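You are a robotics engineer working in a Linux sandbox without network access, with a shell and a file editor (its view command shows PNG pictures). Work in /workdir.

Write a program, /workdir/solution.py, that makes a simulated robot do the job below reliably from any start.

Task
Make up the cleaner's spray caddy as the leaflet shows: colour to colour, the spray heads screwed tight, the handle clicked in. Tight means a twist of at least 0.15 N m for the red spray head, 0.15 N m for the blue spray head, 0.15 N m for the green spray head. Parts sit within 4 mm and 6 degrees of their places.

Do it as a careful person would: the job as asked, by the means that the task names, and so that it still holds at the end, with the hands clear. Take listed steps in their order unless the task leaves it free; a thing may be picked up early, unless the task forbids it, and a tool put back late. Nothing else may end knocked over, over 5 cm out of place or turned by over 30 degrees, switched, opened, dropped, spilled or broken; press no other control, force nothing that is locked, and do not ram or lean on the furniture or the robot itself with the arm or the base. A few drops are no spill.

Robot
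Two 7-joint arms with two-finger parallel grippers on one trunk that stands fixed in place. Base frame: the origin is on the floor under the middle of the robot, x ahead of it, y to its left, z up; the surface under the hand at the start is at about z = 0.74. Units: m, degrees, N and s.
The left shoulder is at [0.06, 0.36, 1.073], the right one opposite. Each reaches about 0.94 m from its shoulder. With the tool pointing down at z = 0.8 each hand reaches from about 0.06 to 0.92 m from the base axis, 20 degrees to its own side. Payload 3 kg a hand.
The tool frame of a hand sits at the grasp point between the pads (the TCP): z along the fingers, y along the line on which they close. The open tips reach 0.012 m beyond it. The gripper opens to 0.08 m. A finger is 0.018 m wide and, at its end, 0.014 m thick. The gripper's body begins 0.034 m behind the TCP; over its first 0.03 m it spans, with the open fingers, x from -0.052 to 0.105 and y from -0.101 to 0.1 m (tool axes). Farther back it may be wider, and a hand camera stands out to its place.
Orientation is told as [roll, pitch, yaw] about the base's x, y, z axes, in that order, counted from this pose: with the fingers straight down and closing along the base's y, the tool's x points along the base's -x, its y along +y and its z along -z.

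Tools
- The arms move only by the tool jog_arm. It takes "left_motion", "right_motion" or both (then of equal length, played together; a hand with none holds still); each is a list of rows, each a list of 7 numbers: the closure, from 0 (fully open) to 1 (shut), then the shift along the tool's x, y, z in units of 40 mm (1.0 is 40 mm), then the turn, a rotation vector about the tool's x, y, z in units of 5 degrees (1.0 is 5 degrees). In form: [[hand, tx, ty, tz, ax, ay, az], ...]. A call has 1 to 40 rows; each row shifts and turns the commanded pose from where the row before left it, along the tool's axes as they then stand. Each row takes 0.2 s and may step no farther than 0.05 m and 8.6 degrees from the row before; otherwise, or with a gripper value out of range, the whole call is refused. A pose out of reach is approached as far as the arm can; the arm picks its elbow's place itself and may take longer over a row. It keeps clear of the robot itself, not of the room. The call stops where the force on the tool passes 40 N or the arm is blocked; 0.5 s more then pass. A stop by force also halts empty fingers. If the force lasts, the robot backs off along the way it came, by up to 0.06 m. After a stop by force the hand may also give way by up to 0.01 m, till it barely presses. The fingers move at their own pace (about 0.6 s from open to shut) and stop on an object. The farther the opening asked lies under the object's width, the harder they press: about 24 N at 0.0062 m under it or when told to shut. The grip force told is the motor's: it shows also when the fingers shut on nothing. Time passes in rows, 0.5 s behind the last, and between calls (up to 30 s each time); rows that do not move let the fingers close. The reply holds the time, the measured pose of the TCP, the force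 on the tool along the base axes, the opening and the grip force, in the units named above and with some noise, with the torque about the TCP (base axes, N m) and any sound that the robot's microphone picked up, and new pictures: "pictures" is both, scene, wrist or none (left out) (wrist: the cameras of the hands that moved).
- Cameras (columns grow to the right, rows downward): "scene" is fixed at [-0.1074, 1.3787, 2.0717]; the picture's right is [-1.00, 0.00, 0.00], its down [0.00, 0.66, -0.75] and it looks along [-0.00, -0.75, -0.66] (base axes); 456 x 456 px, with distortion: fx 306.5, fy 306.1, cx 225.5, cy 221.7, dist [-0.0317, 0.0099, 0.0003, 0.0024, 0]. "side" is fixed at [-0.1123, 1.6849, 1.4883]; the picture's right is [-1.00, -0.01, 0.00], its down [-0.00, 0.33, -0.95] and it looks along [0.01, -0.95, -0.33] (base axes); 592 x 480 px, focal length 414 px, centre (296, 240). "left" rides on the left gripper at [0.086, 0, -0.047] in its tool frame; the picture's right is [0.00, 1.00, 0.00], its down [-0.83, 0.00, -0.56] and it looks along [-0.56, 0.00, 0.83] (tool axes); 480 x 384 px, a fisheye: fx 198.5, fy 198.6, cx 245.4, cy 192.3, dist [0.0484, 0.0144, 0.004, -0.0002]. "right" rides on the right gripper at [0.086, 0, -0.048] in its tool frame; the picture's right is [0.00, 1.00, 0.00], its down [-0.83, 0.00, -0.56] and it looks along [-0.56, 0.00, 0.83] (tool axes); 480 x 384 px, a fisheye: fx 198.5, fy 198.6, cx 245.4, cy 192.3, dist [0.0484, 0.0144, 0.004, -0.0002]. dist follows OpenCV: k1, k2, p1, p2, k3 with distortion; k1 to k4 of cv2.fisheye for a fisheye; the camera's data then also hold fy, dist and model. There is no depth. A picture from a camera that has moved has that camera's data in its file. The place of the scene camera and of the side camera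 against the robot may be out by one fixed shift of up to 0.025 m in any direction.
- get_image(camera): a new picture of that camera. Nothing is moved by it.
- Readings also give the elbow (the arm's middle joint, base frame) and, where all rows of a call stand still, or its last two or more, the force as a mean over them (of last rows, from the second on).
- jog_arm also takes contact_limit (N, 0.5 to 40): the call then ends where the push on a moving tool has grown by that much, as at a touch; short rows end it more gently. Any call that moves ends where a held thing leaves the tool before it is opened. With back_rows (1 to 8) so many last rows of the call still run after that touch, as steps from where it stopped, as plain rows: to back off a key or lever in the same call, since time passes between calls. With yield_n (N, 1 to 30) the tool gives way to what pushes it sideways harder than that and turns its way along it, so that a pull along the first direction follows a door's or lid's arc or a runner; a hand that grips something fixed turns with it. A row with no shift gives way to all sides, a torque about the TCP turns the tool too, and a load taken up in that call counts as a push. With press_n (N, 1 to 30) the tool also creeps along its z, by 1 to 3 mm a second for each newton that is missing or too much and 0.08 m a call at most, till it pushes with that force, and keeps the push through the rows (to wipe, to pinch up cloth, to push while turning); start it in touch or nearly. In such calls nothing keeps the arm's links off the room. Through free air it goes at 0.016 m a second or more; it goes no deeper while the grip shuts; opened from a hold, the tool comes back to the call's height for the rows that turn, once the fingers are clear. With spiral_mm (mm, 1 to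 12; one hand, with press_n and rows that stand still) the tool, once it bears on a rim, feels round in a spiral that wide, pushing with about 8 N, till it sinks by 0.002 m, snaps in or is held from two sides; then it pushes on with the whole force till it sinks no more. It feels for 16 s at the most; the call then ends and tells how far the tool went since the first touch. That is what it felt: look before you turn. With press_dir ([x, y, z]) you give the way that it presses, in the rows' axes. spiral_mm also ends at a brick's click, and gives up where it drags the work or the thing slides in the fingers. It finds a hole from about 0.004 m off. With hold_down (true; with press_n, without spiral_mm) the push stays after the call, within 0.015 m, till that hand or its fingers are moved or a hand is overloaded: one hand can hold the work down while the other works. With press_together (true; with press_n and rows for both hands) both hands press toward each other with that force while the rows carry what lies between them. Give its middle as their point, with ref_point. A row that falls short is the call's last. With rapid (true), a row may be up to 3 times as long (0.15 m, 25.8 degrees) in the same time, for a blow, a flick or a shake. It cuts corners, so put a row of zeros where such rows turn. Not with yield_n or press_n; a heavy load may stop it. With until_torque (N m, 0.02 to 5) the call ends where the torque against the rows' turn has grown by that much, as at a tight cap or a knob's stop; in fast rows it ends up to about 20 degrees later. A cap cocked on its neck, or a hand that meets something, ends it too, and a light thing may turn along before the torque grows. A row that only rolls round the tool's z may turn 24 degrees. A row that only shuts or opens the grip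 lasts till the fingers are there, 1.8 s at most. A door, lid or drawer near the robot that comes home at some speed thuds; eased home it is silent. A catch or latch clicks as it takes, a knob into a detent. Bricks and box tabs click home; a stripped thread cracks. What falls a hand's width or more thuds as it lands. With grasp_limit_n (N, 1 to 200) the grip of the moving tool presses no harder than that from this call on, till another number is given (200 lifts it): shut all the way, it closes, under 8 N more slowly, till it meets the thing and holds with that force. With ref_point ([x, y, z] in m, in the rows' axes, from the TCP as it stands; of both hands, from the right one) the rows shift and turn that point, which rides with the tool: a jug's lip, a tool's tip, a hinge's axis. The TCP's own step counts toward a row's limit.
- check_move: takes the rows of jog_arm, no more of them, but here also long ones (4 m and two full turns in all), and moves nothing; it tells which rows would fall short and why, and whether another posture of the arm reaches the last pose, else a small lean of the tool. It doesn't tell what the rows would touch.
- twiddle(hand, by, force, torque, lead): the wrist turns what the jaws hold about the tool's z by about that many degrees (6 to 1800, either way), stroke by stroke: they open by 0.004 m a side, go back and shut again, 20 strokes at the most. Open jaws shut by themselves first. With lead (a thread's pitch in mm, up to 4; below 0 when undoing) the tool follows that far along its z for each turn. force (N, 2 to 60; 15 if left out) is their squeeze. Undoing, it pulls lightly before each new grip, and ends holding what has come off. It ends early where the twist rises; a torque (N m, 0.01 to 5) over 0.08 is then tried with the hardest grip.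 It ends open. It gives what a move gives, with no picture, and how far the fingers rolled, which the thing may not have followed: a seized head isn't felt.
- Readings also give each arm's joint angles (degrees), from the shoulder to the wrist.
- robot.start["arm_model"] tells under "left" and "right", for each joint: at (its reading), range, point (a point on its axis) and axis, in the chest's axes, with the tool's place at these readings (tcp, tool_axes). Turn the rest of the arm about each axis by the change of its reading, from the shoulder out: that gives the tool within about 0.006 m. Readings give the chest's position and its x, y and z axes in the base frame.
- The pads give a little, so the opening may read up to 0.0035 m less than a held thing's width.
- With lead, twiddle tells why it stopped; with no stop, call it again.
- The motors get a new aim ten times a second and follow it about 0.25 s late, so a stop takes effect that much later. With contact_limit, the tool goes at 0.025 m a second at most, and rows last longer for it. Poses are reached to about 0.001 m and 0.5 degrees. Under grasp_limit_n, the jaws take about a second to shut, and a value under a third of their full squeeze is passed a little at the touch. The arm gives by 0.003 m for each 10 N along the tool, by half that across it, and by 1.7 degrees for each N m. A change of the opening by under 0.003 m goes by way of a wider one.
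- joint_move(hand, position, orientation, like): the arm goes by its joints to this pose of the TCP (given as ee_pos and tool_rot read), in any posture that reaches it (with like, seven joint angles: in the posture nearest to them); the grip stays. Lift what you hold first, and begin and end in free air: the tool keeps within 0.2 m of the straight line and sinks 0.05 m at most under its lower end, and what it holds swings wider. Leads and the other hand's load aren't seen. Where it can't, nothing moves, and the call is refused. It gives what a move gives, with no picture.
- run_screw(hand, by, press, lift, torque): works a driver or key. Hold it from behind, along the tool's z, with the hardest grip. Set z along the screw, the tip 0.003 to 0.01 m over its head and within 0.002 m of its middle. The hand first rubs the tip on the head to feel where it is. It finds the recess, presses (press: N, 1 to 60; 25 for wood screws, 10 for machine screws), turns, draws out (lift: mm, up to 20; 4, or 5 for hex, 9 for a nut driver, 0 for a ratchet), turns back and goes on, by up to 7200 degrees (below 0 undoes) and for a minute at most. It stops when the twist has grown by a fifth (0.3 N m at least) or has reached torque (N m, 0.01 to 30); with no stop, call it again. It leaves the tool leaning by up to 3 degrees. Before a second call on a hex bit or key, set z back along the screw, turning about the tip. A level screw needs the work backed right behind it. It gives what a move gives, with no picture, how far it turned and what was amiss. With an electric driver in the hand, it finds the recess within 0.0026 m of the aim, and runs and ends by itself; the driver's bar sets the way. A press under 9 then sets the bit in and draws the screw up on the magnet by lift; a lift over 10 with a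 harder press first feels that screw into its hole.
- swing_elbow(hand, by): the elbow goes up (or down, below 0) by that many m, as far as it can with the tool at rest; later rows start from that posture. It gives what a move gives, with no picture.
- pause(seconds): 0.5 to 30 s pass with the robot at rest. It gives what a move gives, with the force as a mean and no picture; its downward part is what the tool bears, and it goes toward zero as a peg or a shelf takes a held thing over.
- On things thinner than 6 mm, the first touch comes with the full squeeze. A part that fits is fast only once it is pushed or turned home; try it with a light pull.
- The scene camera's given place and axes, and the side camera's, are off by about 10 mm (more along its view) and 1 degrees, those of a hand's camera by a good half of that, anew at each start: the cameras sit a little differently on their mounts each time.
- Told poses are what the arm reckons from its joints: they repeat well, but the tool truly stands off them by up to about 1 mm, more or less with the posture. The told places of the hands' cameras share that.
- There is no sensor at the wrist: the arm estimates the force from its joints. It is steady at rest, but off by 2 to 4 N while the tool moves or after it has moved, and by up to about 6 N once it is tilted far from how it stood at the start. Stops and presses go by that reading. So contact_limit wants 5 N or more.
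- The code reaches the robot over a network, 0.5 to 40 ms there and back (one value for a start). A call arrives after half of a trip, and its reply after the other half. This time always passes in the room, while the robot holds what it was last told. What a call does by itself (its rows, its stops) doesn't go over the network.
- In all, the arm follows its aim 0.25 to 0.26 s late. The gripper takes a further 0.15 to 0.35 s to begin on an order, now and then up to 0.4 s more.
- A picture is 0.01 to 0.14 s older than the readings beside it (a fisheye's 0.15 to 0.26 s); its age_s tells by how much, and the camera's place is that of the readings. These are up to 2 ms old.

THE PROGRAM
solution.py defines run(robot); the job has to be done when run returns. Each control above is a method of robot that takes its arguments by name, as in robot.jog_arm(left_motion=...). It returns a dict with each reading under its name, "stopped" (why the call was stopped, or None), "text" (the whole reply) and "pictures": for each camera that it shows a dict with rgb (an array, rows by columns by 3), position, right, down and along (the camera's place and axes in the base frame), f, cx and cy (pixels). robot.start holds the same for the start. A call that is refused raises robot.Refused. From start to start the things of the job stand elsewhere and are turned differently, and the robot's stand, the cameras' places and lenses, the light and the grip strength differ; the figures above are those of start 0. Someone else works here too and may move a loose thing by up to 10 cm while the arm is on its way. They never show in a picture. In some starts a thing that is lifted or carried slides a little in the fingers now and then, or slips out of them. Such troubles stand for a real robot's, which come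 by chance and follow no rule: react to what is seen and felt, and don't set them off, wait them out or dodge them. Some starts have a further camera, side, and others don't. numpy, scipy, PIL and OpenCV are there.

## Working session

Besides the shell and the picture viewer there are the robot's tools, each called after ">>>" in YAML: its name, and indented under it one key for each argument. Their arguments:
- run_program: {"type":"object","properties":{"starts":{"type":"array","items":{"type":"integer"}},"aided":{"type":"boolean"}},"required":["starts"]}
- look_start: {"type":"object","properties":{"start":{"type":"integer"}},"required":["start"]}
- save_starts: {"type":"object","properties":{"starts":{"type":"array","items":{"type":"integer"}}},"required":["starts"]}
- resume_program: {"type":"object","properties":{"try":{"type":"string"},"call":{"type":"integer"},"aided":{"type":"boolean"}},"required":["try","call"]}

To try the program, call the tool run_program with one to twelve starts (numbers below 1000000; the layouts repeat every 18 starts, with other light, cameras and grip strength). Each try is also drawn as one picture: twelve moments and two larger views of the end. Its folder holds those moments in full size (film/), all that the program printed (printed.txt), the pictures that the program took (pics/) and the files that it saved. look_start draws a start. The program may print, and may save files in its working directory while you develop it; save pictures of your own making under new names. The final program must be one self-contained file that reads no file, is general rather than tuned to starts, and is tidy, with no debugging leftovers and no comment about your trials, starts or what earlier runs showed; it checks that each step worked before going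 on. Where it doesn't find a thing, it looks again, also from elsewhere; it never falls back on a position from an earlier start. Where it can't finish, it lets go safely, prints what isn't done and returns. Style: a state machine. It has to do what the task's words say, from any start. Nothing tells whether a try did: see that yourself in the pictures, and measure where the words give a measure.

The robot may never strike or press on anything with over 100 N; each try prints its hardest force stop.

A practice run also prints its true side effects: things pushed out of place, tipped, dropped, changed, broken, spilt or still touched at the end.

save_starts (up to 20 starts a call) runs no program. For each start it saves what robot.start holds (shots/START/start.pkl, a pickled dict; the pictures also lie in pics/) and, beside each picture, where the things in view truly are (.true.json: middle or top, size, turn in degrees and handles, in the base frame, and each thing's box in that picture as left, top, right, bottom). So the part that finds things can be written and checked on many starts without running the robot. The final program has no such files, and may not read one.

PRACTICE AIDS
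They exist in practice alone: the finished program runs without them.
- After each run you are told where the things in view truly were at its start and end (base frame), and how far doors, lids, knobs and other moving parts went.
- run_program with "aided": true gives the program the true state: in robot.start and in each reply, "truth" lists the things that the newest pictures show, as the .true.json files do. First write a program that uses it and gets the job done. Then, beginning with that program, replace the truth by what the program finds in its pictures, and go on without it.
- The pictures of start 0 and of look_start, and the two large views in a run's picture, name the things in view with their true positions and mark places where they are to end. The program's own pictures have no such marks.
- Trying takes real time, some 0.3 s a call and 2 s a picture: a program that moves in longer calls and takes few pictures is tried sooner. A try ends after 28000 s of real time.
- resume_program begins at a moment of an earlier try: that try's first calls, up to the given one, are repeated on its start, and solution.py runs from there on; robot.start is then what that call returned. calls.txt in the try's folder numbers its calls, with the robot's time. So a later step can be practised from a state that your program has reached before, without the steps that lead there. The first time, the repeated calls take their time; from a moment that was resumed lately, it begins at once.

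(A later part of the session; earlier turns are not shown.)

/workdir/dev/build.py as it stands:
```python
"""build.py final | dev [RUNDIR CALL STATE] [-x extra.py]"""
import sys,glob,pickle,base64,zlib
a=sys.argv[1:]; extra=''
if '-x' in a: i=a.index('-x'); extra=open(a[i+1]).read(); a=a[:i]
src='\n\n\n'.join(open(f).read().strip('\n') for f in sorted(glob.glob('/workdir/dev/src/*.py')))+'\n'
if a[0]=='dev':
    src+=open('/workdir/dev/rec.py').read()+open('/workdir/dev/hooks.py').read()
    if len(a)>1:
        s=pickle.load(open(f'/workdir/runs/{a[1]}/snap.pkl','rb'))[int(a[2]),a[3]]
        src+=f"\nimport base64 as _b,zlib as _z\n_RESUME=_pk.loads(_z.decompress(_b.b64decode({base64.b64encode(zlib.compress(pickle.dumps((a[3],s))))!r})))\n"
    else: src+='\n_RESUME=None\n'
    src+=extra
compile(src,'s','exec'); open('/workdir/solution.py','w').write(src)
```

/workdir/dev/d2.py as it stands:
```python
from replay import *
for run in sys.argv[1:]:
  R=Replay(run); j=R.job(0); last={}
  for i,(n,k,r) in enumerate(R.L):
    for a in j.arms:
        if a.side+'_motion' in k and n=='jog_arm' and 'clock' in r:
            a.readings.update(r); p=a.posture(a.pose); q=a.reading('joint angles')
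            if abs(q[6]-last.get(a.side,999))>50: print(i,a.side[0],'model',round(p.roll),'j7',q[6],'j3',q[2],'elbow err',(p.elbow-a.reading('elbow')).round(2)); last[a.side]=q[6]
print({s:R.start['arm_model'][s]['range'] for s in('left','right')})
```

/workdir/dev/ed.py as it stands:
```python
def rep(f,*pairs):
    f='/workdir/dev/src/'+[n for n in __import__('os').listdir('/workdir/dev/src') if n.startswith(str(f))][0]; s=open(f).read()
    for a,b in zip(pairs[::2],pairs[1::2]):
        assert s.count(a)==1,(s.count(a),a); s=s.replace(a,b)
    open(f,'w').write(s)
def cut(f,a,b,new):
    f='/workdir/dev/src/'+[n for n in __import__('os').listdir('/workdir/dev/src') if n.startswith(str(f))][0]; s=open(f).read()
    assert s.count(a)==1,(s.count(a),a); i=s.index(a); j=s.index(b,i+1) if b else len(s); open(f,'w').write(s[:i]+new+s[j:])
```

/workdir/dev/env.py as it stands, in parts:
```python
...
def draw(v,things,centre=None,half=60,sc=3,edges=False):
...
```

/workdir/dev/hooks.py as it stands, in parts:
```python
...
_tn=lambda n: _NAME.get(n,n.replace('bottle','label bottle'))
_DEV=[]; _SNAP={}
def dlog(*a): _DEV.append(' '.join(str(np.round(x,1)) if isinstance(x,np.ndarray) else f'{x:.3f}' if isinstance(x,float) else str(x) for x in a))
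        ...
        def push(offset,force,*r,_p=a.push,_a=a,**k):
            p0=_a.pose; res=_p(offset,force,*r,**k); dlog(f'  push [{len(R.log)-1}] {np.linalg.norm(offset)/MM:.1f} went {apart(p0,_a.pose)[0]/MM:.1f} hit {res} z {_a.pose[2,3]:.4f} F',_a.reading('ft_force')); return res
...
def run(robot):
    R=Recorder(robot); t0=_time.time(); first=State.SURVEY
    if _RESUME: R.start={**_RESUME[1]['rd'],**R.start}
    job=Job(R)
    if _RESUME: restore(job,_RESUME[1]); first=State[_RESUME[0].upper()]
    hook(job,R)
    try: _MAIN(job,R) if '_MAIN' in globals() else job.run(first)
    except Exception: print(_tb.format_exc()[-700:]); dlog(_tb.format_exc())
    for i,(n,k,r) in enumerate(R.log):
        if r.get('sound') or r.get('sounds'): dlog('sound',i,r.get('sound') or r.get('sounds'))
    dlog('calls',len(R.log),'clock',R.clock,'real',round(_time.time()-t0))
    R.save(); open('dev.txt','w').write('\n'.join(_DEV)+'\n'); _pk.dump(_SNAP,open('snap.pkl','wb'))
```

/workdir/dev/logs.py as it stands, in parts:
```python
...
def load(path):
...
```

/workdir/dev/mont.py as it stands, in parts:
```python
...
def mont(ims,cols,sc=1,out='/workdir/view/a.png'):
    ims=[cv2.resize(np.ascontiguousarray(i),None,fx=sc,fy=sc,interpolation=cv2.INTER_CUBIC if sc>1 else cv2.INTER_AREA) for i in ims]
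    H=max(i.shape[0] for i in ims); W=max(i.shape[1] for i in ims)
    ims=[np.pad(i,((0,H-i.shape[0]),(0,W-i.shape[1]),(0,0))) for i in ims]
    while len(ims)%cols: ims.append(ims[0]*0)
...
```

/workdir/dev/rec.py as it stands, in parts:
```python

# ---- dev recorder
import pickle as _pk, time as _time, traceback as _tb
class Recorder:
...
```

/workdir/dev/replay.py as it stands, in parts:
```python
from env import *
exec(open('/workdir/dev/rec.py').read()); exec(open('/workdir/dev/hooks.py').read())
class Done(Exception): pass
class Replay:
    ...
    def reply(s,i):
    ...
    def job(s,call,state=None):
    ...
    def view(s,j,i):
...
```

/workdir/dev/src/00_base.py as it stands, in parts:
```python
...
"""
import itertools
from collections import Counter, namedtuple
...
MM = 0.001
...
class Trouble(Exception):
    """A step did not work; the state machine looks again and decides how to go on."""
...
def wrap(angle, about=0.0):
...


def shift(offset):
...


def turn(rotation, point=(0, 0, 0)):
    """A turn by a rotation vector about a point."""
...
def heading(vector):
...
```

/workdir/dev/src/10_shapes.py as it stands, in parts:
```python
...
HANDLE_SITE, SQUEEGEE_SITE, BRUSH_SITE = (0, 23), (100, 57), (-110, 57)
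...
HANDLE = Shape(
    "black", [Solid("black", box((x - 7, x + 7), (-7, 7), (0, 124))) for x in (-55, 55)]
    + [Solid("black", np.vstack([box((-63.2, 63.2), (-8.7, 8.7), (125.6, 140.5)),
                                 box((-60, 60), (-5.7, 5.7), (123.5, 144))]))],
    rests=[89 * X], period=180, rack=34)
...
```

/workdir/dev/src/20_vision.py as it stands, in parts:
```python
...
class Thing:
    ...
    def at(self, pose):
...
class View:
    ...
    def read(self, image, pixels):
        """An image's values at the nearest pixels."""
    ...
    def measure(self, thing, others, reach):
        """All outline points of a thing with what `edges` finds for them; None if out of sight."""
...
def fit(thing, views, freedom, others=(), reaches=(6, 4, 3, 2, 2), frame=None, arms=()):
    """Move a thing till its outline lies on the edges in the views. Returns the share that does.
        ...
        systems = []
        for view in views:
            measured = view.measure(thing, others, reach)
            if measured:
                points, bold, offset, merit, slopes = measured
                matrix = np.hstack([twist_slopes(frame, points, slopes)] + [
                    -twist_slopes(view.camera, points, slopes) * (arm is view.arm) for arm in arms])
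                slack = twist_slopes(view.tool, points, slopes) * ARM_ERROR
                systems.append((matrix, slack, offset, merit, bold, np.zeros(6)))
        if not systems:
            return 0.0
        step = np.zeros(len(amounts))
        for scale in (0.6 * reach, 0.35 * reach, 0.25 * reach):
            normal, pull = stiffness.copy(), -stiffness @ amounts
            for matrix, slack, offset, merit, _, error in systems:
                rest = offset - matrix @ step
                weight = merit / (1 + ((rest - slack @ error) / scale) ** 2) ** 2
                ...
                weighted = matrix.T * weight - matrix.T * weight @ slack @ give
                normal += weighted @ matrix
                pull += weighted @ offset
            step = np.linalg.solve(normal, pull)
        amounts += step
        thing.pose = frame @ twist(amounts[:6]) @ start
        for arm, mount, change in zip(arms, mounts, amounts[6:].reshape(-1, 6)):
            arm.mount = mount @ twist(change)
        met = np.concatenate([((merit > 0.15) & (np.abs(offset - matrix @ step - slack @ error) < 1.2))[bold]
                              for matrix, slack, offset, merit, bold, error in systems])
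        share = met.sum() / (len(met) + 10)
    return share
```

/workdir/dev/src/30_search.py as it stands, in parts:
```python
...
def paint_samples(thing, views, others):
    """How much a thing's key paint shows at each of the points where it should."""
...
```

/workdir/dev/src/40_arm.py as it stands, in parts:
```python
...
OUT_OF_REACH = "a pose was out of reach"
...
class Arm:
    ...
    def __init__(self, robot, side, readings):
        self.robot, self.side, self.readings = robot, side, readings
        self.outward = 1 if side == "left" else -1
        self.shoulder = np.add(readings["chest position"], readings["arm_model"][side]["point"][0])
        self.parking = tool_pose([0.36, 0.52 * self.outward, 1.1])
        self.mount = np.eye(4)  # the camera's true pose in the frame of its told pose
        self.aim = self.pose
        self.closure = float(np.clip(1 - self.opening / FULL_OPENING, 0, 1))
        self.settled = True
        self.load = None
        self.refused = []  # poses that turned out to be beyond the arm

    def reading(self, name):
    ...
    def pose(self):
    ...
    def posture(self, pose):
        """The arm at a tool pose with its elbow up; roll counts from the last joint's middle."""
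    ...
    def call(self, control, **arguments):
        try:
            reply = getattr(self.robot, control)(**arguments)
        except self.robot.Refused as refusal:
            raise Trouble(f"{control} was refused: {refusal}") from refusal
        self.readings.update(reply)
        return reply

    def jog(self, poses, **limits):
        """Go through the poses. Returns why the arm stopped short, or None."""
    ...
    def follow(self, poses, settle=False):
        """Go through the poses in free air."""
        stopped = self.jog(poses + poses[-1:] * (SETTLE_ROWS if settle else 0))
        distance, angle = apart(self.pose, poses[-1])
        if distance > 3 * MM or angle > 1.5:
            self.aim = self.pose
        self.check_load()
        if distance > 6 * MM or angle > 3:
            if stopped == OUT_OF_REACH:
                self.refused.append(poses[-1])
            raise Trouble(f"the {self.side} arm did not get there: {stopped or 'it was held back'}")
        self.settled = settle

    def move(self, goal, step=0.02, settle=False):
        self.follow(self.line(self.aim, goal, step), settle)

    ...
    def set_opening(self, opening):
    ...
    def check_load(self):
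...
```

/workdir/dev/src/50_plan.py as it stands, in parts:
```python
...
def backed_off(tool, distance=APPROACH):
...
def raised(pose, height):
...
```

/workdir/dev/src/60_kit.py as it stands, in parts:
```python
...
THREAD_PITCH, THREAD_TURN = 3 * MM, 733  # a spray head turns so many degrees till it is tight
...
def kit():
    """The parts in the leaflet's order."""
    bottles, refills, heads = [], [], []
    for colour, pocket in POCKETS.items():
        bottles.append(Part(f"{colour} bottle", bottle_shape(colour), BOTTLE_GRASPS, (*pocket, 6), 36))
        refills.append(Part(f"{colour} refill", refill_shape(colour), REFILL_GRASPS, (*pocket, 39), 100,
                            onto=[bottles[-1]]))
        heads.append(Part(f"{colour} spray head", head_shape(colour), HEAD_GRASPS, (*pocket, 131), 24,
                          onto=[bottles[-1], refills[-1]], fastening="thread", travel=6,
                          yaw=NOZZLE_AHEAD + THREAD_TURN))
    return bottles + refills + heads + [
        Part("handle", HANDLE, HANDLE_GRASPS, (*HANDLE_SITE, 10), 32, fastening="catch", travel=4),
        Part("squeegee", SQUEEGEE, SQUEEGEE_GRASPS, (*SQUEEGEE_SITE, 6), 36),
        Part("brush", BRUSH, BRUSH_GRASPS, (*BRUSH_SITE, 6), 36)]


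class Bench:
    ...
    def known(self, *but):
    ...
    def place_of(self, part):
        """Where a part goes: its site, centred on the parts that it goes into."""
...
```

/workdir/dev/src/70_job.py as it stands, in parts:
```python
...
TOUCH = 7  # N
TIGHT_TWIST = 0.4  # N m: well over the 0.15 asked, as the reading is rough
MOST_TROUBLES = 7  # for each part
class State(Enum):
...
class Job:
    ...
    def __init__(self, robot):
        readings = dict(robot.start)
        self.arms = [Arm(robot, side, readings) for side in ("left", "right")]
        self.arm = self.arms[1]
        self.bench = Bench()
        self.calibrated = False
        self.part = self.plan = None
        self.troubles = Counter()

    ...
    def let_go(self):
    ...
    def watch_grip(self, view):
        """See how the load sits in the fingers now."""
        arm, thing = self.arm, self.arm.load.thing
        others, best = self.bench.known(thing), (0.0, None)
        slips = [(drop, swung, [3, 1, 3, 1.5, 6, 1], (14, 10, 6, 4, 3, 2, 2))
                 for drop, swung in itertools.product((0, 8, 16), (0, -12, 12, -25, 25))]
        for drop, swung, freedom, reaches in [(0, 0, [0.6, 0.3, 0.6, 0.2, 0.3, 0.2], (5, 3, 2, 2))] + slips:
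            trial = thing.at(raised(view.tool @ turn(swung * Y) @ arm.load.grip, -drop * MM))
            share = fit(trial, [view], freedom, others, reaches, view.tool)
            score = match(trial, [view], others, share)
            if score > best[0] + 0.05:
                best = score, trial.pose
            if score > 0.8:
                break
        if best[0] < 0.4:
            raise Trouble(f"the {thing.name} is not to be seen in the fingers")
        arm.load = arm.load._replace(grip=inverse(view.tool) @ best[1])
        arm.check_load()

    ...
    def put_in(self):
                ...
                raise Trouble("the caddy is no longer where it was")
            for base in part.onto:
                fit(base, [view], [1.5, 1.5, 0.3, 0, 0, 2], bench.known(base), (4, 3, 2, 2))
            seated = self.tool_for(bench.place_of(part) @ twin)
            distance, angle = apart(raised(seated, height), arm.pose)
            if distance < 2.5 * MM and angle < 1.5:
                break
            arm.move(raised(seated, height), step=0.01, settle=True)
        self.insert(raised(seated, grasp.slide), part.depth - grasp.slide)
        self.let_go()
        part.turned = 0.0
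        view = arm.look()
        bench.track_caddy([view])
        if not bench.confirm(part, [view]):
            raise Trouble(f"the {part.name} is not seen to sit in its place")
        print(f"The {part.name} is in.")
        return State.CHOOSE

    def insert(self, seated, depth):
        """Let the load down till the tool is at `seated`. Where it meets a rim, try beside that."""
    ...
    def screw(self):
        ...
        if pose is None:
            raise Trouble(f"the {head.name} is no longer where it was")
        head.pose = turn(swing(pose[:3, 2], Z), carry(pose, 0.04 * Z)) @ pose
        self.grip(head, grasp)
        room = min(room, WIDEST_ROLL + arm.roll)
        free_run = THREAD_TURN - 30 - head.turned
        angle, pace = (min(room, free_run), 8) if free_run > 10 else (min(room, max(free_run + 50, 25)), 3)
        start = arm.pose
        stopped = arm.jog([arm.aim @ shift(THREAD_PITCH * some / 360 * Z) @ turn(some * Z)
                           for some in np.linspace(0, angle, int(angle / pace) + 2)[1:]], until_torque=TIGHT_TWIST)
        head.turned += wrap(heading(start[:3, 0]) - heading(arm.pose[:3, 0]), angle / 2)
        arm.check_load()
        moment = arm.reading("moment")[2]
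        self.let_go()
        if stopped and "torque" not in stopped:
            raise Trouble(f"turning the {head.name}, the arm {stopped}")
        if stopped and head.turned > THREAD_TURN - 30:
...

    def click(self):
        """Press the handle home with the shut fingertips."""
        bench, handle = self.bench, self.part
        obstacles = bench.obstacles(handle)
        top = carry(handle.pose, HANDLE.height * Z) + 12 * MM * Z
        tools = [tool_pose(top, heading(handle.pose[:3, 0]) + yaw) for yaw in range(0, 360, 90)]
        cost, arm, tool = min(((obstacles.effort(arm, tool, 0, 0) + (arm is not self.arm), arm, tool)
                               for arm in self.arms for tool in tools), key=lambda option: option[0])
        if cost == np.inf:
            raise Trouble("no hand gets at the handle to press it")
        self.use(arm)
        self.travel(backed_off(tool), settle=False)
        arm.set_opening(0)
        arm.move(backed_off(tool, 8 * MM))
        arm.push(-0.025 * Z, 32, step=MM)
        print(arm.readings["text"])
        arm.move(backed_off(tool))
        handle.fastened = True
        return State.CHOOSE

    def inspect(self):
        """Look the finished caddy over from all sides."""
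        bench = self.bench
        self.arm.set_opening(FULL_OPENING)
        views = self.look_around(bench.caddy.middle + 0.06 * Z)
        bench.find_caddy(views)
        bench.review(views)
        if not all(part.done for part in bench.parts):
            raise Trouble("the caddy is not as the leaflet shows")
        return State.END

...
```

```bash
cd /workdir; grep -v "^left\|^right\|^chest\|^clock\|^stopped" runs/015_start13/printed.txt | uniq -c | head -24; sed -n '/PUT_IN red spray/,/INSPECT/p' runs/015_start13/dev.txt | grep -v "45.0 went" | cut -c1-150; python3 dev/d2.py 015_start13 | tail -n +20 | awk 'NR%4==0' | head -20
```

```text
      1 The red bottle is in.
      1 The blue bottle is in.
      1 The green bottle is in.
      1 The red refill is in.
      1 The blue refill is in.
      1 The green refill is in.
      1 PICK: the red spray head is no longer where it was
      1 The red spray head is in.
      1 The red spray head is tight: 0.10 N m after 732 degrees.
      1 The blue spray head is in.
      1 The blue spray head is tight: 0.15 N m after 734 degrees.
      1 The green spray head is in.
      1 The green spray head is tight: 0.09 N m after 732 degrees.
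      1 The handle is in.
      1 The squeegee is in.
      1 The brush is in.
      8 INSPECT: the caddy is not as the leaflet shows
      1 Not done: handle.
[208 410.9s] PUT_IN red spray head
  grip [210] [-5.3  1.2  2.8] [2.  6.3 0.6] red spray head err [-4.2 -1.7 -3. ] tilt 6.5/0 yaw -170.7/-169.0 foot 0.921
  grip [212] [-0.3  0.  -0.2] [ 0. -0.  0.] red spray head err [-4.8 -1.9 -2.3] tilt 0.1/6 yaw -169.8/-168.0 foot 0.919
  push [214] 33.0 went 26.5 hit True z 0.9267 F [0.6, 1.9, -0.5]
  push [216] 11.5 went 1.7 hit True z 0.9285 F [0.2, 1.2, -1.4]
  push [218] 13.3 went 4.0 hit True z 0.9290 F [-0.7, 0.8, -1.9]
  push [220] 13.8 went 6.0 hit True z 0.9266 F [-1.8, 0.4, -2.4]
  push [222] 11.4 went 10.2 hit False z 0.9206 F [-1.6, 1.9, 2.0]
   red spray head err [-2.9 -1.2 -1.1] tilt 0.3/0 yaw -168.3/-169.0 foot 0.871
[225 440.8s] SCREW red spray head
   red spray head err [-0.6  0.4 -1.5] tilt 0.4/0 yaw -54.3/-54.0 foot 0.869
[233 462.3s] SCREW red spray head
   red spray head err [-1.4  1.7 -1. ] tilt 0.1/0 yaw 126.1/127.0 foot 0.867
[241 483.2s] SCREW red spray head
   red spray head err [-1.   0.6 -1.3] tilt 0.2/0 yaw -53.8/-54.0 foot 0.866
[249 504.4s] SCREW red spray head
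   red spray head err [ 0.  -0.7 -0.9] tilt 0.2/0 yaw -152.3/-152.0 foot 0.865
[257 522.4s] SCREW red spray head
   red spray head err [ 0.9 -0.9 -0.8] tilt 0.2/0 yaw 179.7/-180.0 foot 0.865
[265 539.9s] PICK blue spray head
  plan left cost 2.4 w 24 skew 0 lean 0 final True opening 0.0235
   blue spray head err [ 1.2 -1.2  0.3] tilt 0.1/0 yaw -21.0/-21.0 foot 0.764
[273 550.4s] PUT_IN blue spray head
  grip [275] [-0.4  0.2  0. ] [-0. -0.  0.] blue spray head err [-2.  -0.8 -0. ] tilt 0.3/0 yaw -169.8/-170.0 foot 0.934
  grip [277] [-0.2  0.1 -0.1] [0. 0. 0.] blue spray head err [-1.4 -1.1  0.2] tilt 0.3/0 yaw -169.8/-170.0 foot 0.919
  push [279] 33.0 went 32.0 hit False z 0.9194 F [-0.7, 0.0, 1.5]
   blue spray head err [-0.9 -1.2 -0.2] tilt 0.4/0 yaw -169.6/-170.0 foot 0.871
[282 568.2s] SCREW blue spray head
   blue spray head err [-1.  -0.3 -0. ] tilt 0.2/0 yaw -60.5/-61.0 foot 0.869
[290 589.8s] SCREW blue spray head
   blue spray head err [-0.7 -0.2 -0.2] tilt 0.2/0 yaw 118.7/119.0 foot 0.867
[298 611.1s] SCREW blue spray head
   blue spray head err [-0.9 -0.1 -0.9] tilt 0.2/0 yaw -61.6/-62.0 foot 0.866
[306 631.3s] SCREW blue spray head
   blue spray head err [-1.  -1.5 -0.9] tilt 0.2/0 yaw -152.3/-152.0 foot 0.865
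[314 649.0s] SCREW blue spray head
   blue spray head err [ 0.8  0.7 -0.6] tilt 0.3/0 yaw 177.2/177.0 foot 0.865
[322 666.5s] PICK green spray head
  plan right cost 2.3 w 24 skew 0 lean 0 final True opening 0.0235
   green spray head err [-0.9 -1.7 -0.1] tilt 0.3/0 yaw -115.1/-115.0 foot 0.764
[332 687.0s] PUT_IN green spray head
  grip [334] [-0.4  0.  -0.3] [-0.  -0.1  0. ] green spray head err [-2.  -0.9 -0.1] tilt 0.3/0 yaw -170.0/-170.0 foot 0.935
  grip [336] [ 0.1 -0.   0.1] [-0.  0.  0.] green spray head err [-2.  -1.3  0.3] tilt 0.3/0 yaw -170.0/-170.0 foot 0.92
  push [338] 33.0 went 32.0 hit False z 0.9201 F [-1.1, -0.9, 2.5]
   green spray head err [-2.3 -0.3  0.4] tilt 0.5/0 yaw -170.0/-170.0 foot 0.871
[341 703.4s] SCREW green spray head
   green spray head err [-1.3 -0.4  0. ] tilt 0.5/0 yaw -94.8/-95.0 foot 0.869
[349 722.2s] SCREW green spray head
   green spray head err [-0.5  0.7  0.5] tilt 0.4/0 yaw 84.4/84.0 foot 0.867
[357 742.1s] SCREW green spray head
   green spray head err [-1.6 -0.4  0. ] tilt 0.6/0 yaw -94.3/-94.0 foot 0.866
[365 762.4s] SCREW green spray head
   green spray head err [-0.2 -0.1  0.6] tilt 0.5/0 yaw -153.6/-154.0 foot 0.865
[373 779.1s] SCREW green spray head
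   green spray head err [-1.4 -1.2  0.8] tilt 0.0/0 yaw 176.4/177.0 foot 0.865
[381 796.5s] PICK handle
  plan right cost 1.6 w 18 skew 0 lean 0 final True opening 0.0176
   handle err [-1.  -0.5 -0.4] tilt 0.1/0 yaw 0.3/0.0 foot 0.804
[390 810.9s] PUT_IN handle
  grip [392] [-0.5  0.5 -0.1] [-0.1 -0.2  0.1] handle err [-0.6 -0.  -0.2] tilt 0.1/0 yaw 86.9/87.0 foot 0.936
  grip [394] [-0.1  0.3 -0.1] [-0.  -0.1  0. ] handle err [-0.8  0.3  0.3] tilt 0.2/0 yaw 86.9/87.0 foot 0.808
  push [396] 41.0 went 38.1 hit True z 0.8891 F [-2.1, -1.0, -0.9]
   handle err [-0.3  0.   0.6] tilt 0.9/0 yaw 86.7/87.0 foot 0.752
[399 829.4s] CLICK handle
  push [403] 25.0 went 8.3 hit True z 0.9083 F [-0.7, -2.1, 4.3]
   handle err [-0.3  0.   0.6] tilt 0.9/0 yaw 86.7/87.0 foot 0.752
[404 841.9s] PICK squeegee
  plan right cost 2.9 w 8 skew 0 lean 15 final True opening 0.0093
   squeegee err [-1.3 -1.   0.7] tilt 0.7/0 yaw -0.2/-1.0 foot 0.804
[413 857.3s] PUT_IN squeegee
  grip [415] [-3.5  1.3  1.8] [0.1 0.1 0.2] squeegee err [-1.   2.7  0.2] tilt 0.1/0 yaw 86.9/87.0 foot 0.935
  grip [417] [-0.1  0.1 -0. ] [ 0. -0. -0.] squeegee err [-1.7  2.9  0.2] tilt 0.1/0 yaw 86.9/87.0 foot 0.807
   squeegee err [-1.1  1.3  1.4] tilt 1.0/0 yaw 86.6/87.0 foot 0.746
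[422 875.0s] PICK brush
  plan right cost 1.8 w 25 skew 0 lean 0 final True opening 0.0242
   brush err [-0.2 -0.9  0.7] tilt 0.5/0 yaw -25.4/-90.0 foot 0.827
[431 888.0s] PUT_IN brush
  grip [433] [ 1.5  0.9 -0.9] [ 0.3 -2.1  0. ] brush err [-0.4  0.9  1.5] tilt 2.0/1 yaw -47.8/-112.0 foot 0.934
  grip [435] [0.1 0.  0.1] [0. 0. 0.] brush err [-0.7 -0.1  1.8] tilt 0.3/2 yaw -47.8/-112.0 foot 0.804
   brush err [-0.5 -0.3  1. ] tilt 0.2/0 yaw -48.1/-112.0 foot 0.746
[440 905.5s] INSPECT None
187 r model 22 j7 -68.7 j3 -53.8 elbow err [ 0.01 -0.01  0.  ]
199 r model -16 j7 -14.0 j3 -23.2 elbow err [0.04 0.09 0.01]
234 l model 27 j7 3.6 j3 58.6 elbow err [-0.08 -0.1   0.04]
250 l model 27 j7 3.0 j3 55.7 elbow err [-0.07 -0.09  0.03]
274 l model -81 j7 -102.5 j3 63.8 elbow err [-0.1  -0.09  0.06]
296 l model -152 j7 -169.1 j3 68.1 elbow err [-0.11 -0.11  0.08]
312 l model -63 j7 -83.7 j3 58.0 elbow err [-0.09 -0.09  0.06]
347 r model -152 j7 95.9 j3 -51.8 elbow err [ 0.01 -0.05  0.  ]
363 r model -152 j7 73.0 j3 -77.9 elbow err [ 0.04 -0.18  0.06]
393 r model 25 j7 -93.2 j3 -61.6 elbow err [ 0.04 -0.13  0.03]
432 r model -31 j7 -35.0 j3 -64.8 elbow err [ 0.04 -0.11  0.05]
451 r model -17 j7 -4.0 j3 -35.0 elbow err [0.06 0.16 0.04]
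473 l model 17 j7 -51.6 j3 33.5 elbow err [-0.09  0.13  0.03]
488 r model 4 j7 -49.4 j3 -21.9 elbow err [-0. -0.  0.]
506 r model 115 j7 -164.6 j3 -20.4 elbow err [ 0.01 -0.02  0.  ]
528 l model -116 j7 -173.6 j3 138.5 elbow err [0.04 0.05 0.02]
549 r model 116 j7 -154.0 j3 25.8 elbow err [-0.01  0.04  0.  ]
566 r model -16 j7 -30.6 j3 3.3 elbow err [-0.01 -0.01 -0.  ]
581 l model 2 j7 -67.8 j3 116.9 elbow err [0.08 0.12 0.05]
602 r model 4 j7 -48.7 j3 38.0 elbow err [0. 0. 0.]
```

View /workdir/runs/015_start13/film.png

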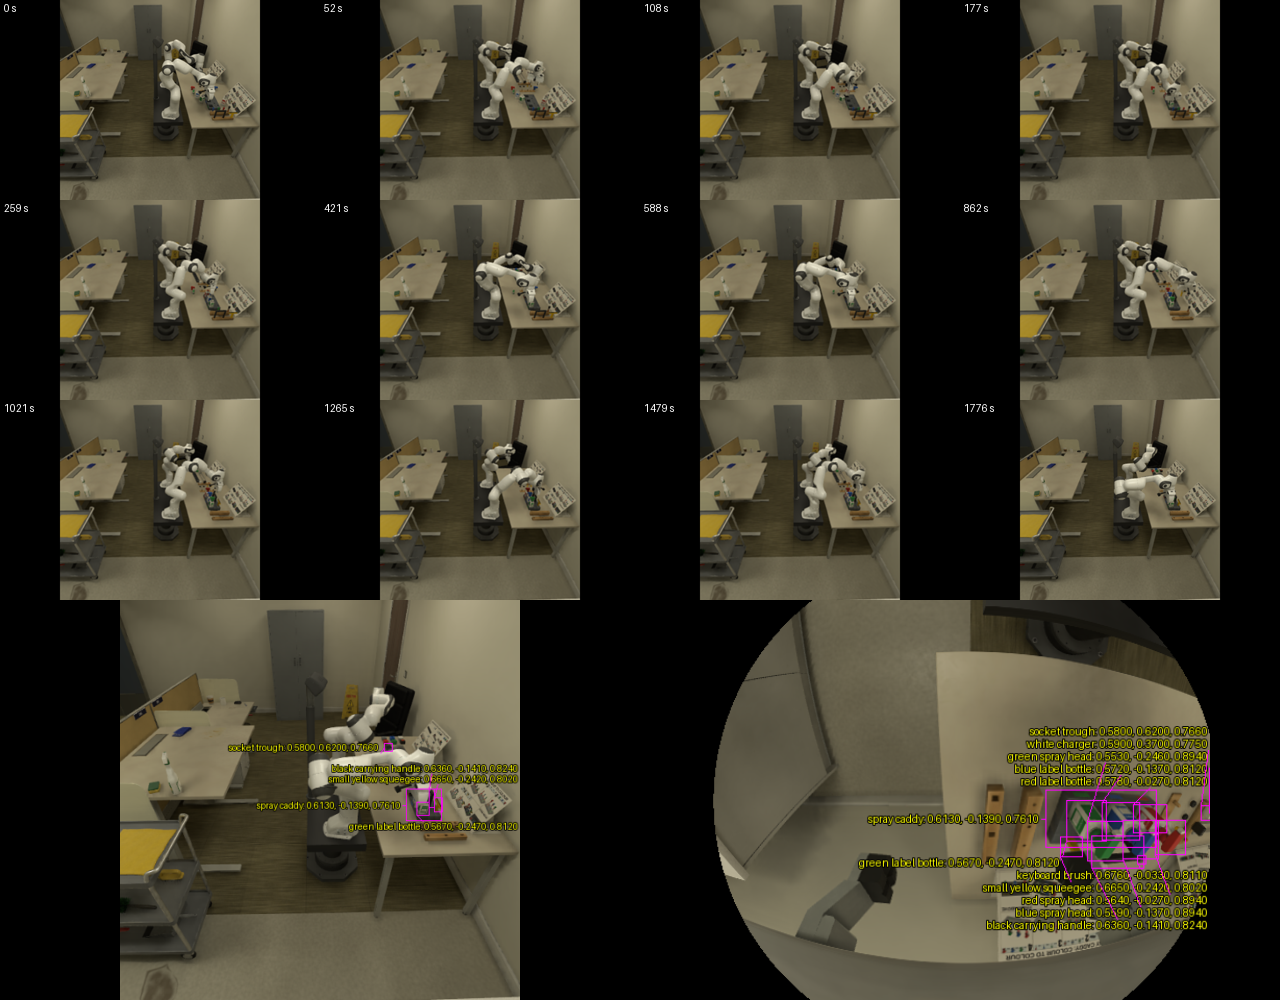

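```bash
cd /workdir/dev; python3 tx.py 015_start13 "[262,319,378,395,396,397,403]"; python3 - <<'EOF'
import pickle,collections
L=pickle.load(open('/workdir/runs/015_start13/log.pkl','rb'))
print(collections.Counter(k for n,a,r in L for k in r if not k.startswith(('left_','right_'))))
for i,(n,a,r) in enumerate(L):
    for l in r.get('text','').split('\n'):
        if any(w in l.lower() for w in('click','sound','heard','thud','micro')): print(i,l)
EOF
grep -n '!!' ../runs/015_start13/dev.txt | head -3; tail -1 ../runs/015_start13/dev.txt
cat > d1.py <<'EOF'
from replay import *
R=Replay('015_start13'); ims=[]
k=[k for k in R.S if k[1]=='recover'][0]
for i in (k[0],210):
    j=R.job(i); b=j.bench; p=j.part; v=R.view(j,i); o=b.known(p)
    if j.arm.load: j.arm.check_load()
    t=p.at(p.pose); sh=fit(t,[v],[1,1,.3,.2,.2,1],o,(4,3,2,2)); print(sh,np.mean(paint_samples(t,[v],o)))
    m=v.measure(t,o,2); print(np.round(m[3][m[1]][::3],1),np.round(m[2][m[1]][::3],1))
    ims.append(draw(v,[t],p.middle,80,4))
mont(ims,2)
EOF
python3 d1.py
```

```text
262 jog l 3 c 1.0 [0.0, 0.0, 0.0, 0.0, 0.0, 0.0]  [0.5798, -0.0279, 0.9139] [-0.1, 0.0, 27.8] [-0.1, 0.7, 0.1] [0.14, 0.12, -0.09] 0.0235 [[310.0, -50.0]]
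319 jog l 3 c 1.0 [0.0, 0.0, 0.0, 0.0, 0.0, 0.0]  [0.572, -0.1368, 0.9113] [-0.2, -0.2, 27.7] [-0.2, -0.1, 0.9] [0.24, -0.02, 0.0] 0.0235 [[310.0, -40.0]]
378 jog r 3 c 1.0 [0.0, 0.0, 0.0, 0.0, 0.0, 0.0]  [0.5645, -0.2482, 0.9147] [0.2, 0.1, -154.0] [-1.7, -1.1, 1.1] [0.12, -0.13, 0.17] 0.0235 [[360.0, 0.0]]
395 jog r 2 c 1.0 [-0.2, 0.2, 17.0, 0.0, 0.1, 0.0]  [0.6336, -0.1858, 0.9272] [-0.2, 0.3, 87.0] [-1.2, -0.2, -0.6] [0.07, 0.01, 0.16] 0.0176 [[230.0, -130.0]]
396 jog r 21 c 1.0 [-0.3, 0.1, 41.0, 0.0, 0.0, 0.0] {'contact_limit': 7} [0.6338, -0.1856, 0.8891] [-0.1, 0.2, 87.2] [-2.1, -1.0, -0.9] [0.28, -0.04, 0.14] 0.0176 [('stopped', "stopped in row 21 (right hand): the force on the tool changed by as much as was asked; the commanded pose now lies on the row's line, as far along as the tool got"), [230.0, -130.0], ('heard', 'snap'), "the force on the tool changed by as much as was asked; the commanded pose now lies on the row's line, as far along as the tool got"]
397 jog r 3 c 0.58 [0.0, 0.0, 0.0, 0.0, 0.0, 0.0]  [0.6339, -0.1854, 0.8898] [-0.2, 0.7, 87.2] [-1.2, -0.5, 0.5] [0.2, -0.05, 0.11] 0.0336 [[230.0, -130.0]]
403 jog r 26 c 1.0 [0.0, 0.0, 25.0, 0.0, 0.0, 0.0] {'contact_limit': 32} [0.6354, -0.1409, 0.9083] [0.0, 0.3, 176.8] [-0.7, -2.1, 4.3] [0.15, -0.13, 0.21] 0.0 [('stopped', "stopped in row 24 (right hand): the force on the tool changed by as much as was asked; the commanded pose now lies on the row's line, as far along as the tool got"), [310.0, -40.0], "the force on the tool changed by as much as was asked; the commanded pose now lies on the row's line, as far along as the tool got"]
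Counter({'stopped': 851, 'text': 851, 'truth': 851, 'pictures': 851, 'clock': 549, 'chest position': 549, 'chest axes': 549, "right joints allow a turn about the tool's z of": 344, 'taken': 276, "left joints allow a turn about the tool's z of": 204, 'every row is in reach': 26, 'stopped in row 23 (right hand)': 5, 'stopped in row 15 (right hand)': 3, 'stopped in row 24 (right hand)': 3, 'stopped in row 6 (left hand)': 2, 'stopped in row 22 (right hand)': 2, 'arm_model': 1, 'stopped in row 17 (left hand)': 1, 'stopped in row 5 (left hand)': 1, 'stopped in row 11 (left hand)': 1, 'stopped in row 12 (left hand)': 1, 'stopped in row 11 (right hand)': 1, 'heard': 1, 'stopped in row 21 (right hand)': 1, 'stopped in row 25 (right hand)': 1})
396 heard: snap
70:  !! [155] the red spray head is no longer where it was
196:  !! [449] the caddy is not as the leaflet shows
229:  !! [507] the caddy is not as the leaflet shows
calls 851 clock 1775.500 real 1615
0.0 0.0
[0. 0. 0. 0. 0. 0. 0. 0. 0. 0. 0. 0. 0. 0. 0. 0. 0. 0. 0. 0. 0. 0. 0. 0. 0. 0. 0. 0. 0. 0. 0. 0. 0. 0. 0.] [-1.5 -2.4 -1.5 -2.5 -1.5 -1.8 -2.5 -2.5 -2.5 -2.5 -2.5 -1.5 -1.5 -2.5 -2.5 -2.5 -2.5 -2.4 -1.5 -1.5 -1.9 -2.  -1.6 -2.5 -1.5 -2.5 -1.6 -2.1 -2.5 -1.5 -2.1 -2.1 -2.
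 -1.5 -2.5]
0.5588235294117647 0.941006039237154
[1.  0.9 1.  0.6 1.  1.  0.4 1.  1.  1.  1.  0.7 1.  1.  0.  0.6 0.7 1.  1.  1.  0.9 0.8 1.  0.1 0.2 0.3 0.  0.  0.  0.  0.5 1.  1.  0.3 0.3 0.  0.  0.  0.  0.  0.8 1. ] [ 1.   1.4  1.1 -0.1 -0.5 -0.8 -1.7 -1.1 -0.  -1.  -0.2  0.3  1.3  1.5 -2.5 -0.5 -0.1 -0.  -0.   0.9  0.8 -0.7 -0.4  0.5  0.3  1.  -2.5 -1.5 -1.5 -2.5 -0.1 -2.2 -2.2
 -0.8  0.  -2.5 -2.5 -1.5 -2.5 -1.5 -0.2 -0.1]
```

View /workdir/view/a.png

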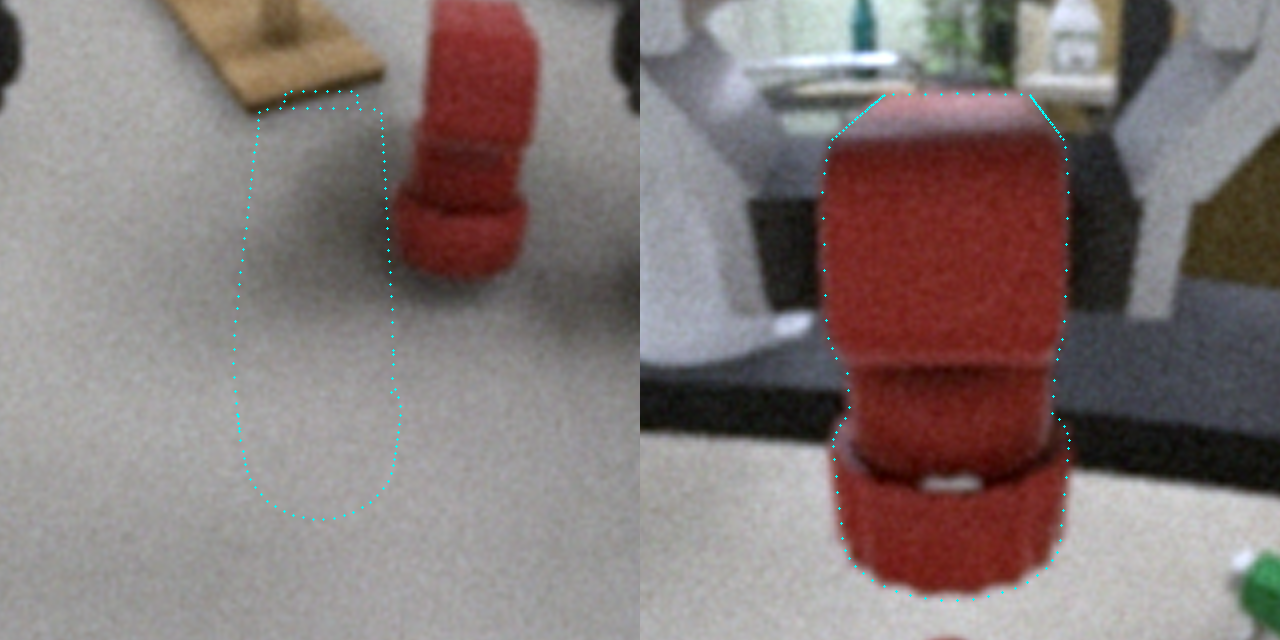

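```bash
cd /workdir/dev
python3 - <<'EOF'
from ed import *
cut(20,'        met = np.concatenate','        share = met','''        met = np.concatenate([
            ((merit > 0.15) & (np.abs(offset - matrix @ step - slack @ error) < leeway))[leeway > 0]
            for matrix, slack, offset, merit, leeway, error in systems])
''')
rep(20,'''                systems.append((matrix, slack, offset, merit, bold, np.zeros(6)))''','''                leeway = bold * np.maximum(1.2, 0.8 * MM * np.linalg.norm(slopes, axis=1))
                systems.append((matrix, slack, offset, merit, leeway, np.zeros(6)))''')
rep(40,'''        self.readings.update(reply)
''','''        self.readings.update(reply)
        self.heard += str(reply.get("heard") or "")
''','''        self.load = None
        self.refused''','''        self.load = None
        self.heard = ""
        self.refused''',
'''        if distance > 3 * MM or angle > 1.5:
''','''        if distance > 1.3 * MM or angle > 0.7:
''','''    def move(self, goal''','''    def raise_elbow(self):
        """The elbow drifts as the hand moves about; the plans count on its being up."""
        sag = self.posture(self.aim).elbow[2] - self.reading("elbow")[2]
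        if sag > 0.025:
            with contextlib.suppress(Trouble):
                self.call("swing_elbow", hand=self.side, by=float(sag))

    def move(self, goal''')
rep('00','import itertools','import contextlib\nimport itertools')
rep(60,'(*HANDLE_SITE, 10), 32, fastening="catch", travel=4','(*HANDLE_SITE, 12), 30, fastening="catch"')
rep(70,'''        arm = self.arm
        arm.follow(self.bench''','''        arm = self.arm
        arm.raise_elbow()
        arm.follow(self.bench''','if score > best[0] + 0.05:','if score > best[0] + 0.1:',
'''        self.insert(raised(seated, grasp.slide), part.depth - grasp.slide)
''','''        arm.heard = ""
        self.insert(raised(seated, grasp.slide), part.depth - grasp.slide)
''',
'TIGHT_TWIST = 0.4  # N m: well over the 0.15 asked, as the reading is rough','STOP_TWIST, TIGHT_TWIST = 0.4, 0.25  # N m: well over the 0.15 asked, as the reading is rough')
cut(70,'        stopped = arm.jog([arm.aim @ shift(THREAD','    def click','''        poses = [arm.aim @ shift(THREAD_PITCH * some / 360 * Z) @ turn(some * Z)
                 for some in np.linspace(0, angle, int(angle / pace) + 2)[1:]]
        stopped = arm.jog(poses, until_torque=STOP_TWIST)
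        if stopped and "torque" in stopped and free_run <= 10:
            arm.jog([arm.aim @ turn(some * Z) for some in (1, 2, 3, 3, 3)])
        head.turned += wrap(heading(start[:3, 0]) - heading(arm.pose[:3, 0]), angle / 2)
        arm.check_load()
        moment = arm.reading("moment")[2]
        arm.set_opening(grasp.opening)
        moment -= arm.reading("moment")[2]
        self.let_go()
        if abs(moment) > TIGHT_TWIST and head.turned > THREAD_TURN - 20:
            head.fastened = True
            print(f"The {head.name} is tight: {abs(moment):.2f} N m after {head.turned:.0f} degrees.")
        elif stopped and free_run > 10 and stopped != OUT_OF_REACH or head.turned > THREAD_TURN + 120:
            raise Trouble(f"the {head.name} does not run on its thread")
        return State.CHOOSE

''')
cut(70,'        arm.push(-0.025 * Z, 32','    def inspect','''        pressed = arm.push(-0.02 * Z, 22, step=MM)
        above = (arm.pose - bench.place_of(handle))[2, 3] - HANDLE.height - 12 * MM
        arm.move(backed_off(tool))
        snapped = any("snap" in arm.heard or "click" in arm.heard for arm in self.arms)
        if not pressed or above > (3 if snapped else 1.2) * MM:
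            raise Trouble("the handle has not clicked in")
        handle.fastened = True
        print("The handle has clicked in.")
        return State.CHOOSE

''')
s=open('hooks.py').read().replace("if r.get('sound') or r.get('sounds'): dlog('sound',i,r.get('sound') or r.get('sounds'))","if r.get('heard'): dlog('heard',i,r.get('heard'))")
s=s.replace("_DEV=[]; _SNAP={}","_DEV=[]; _SNAP={}; _print=print\ndef print(*a):\n    t=' '.join(map(str,a)); _DEV.append('  > '+t)\n    if not t.startswith('The ') or 'made up' in t: _print(t)")
open('hooks.py','w').write(s)
s=open('replay.py').read().replace("class Done","print=_print\nclass Done"); open('replay.py','w').write(s)
EOF
python3 build.py dev
```

```text
(no output)
```

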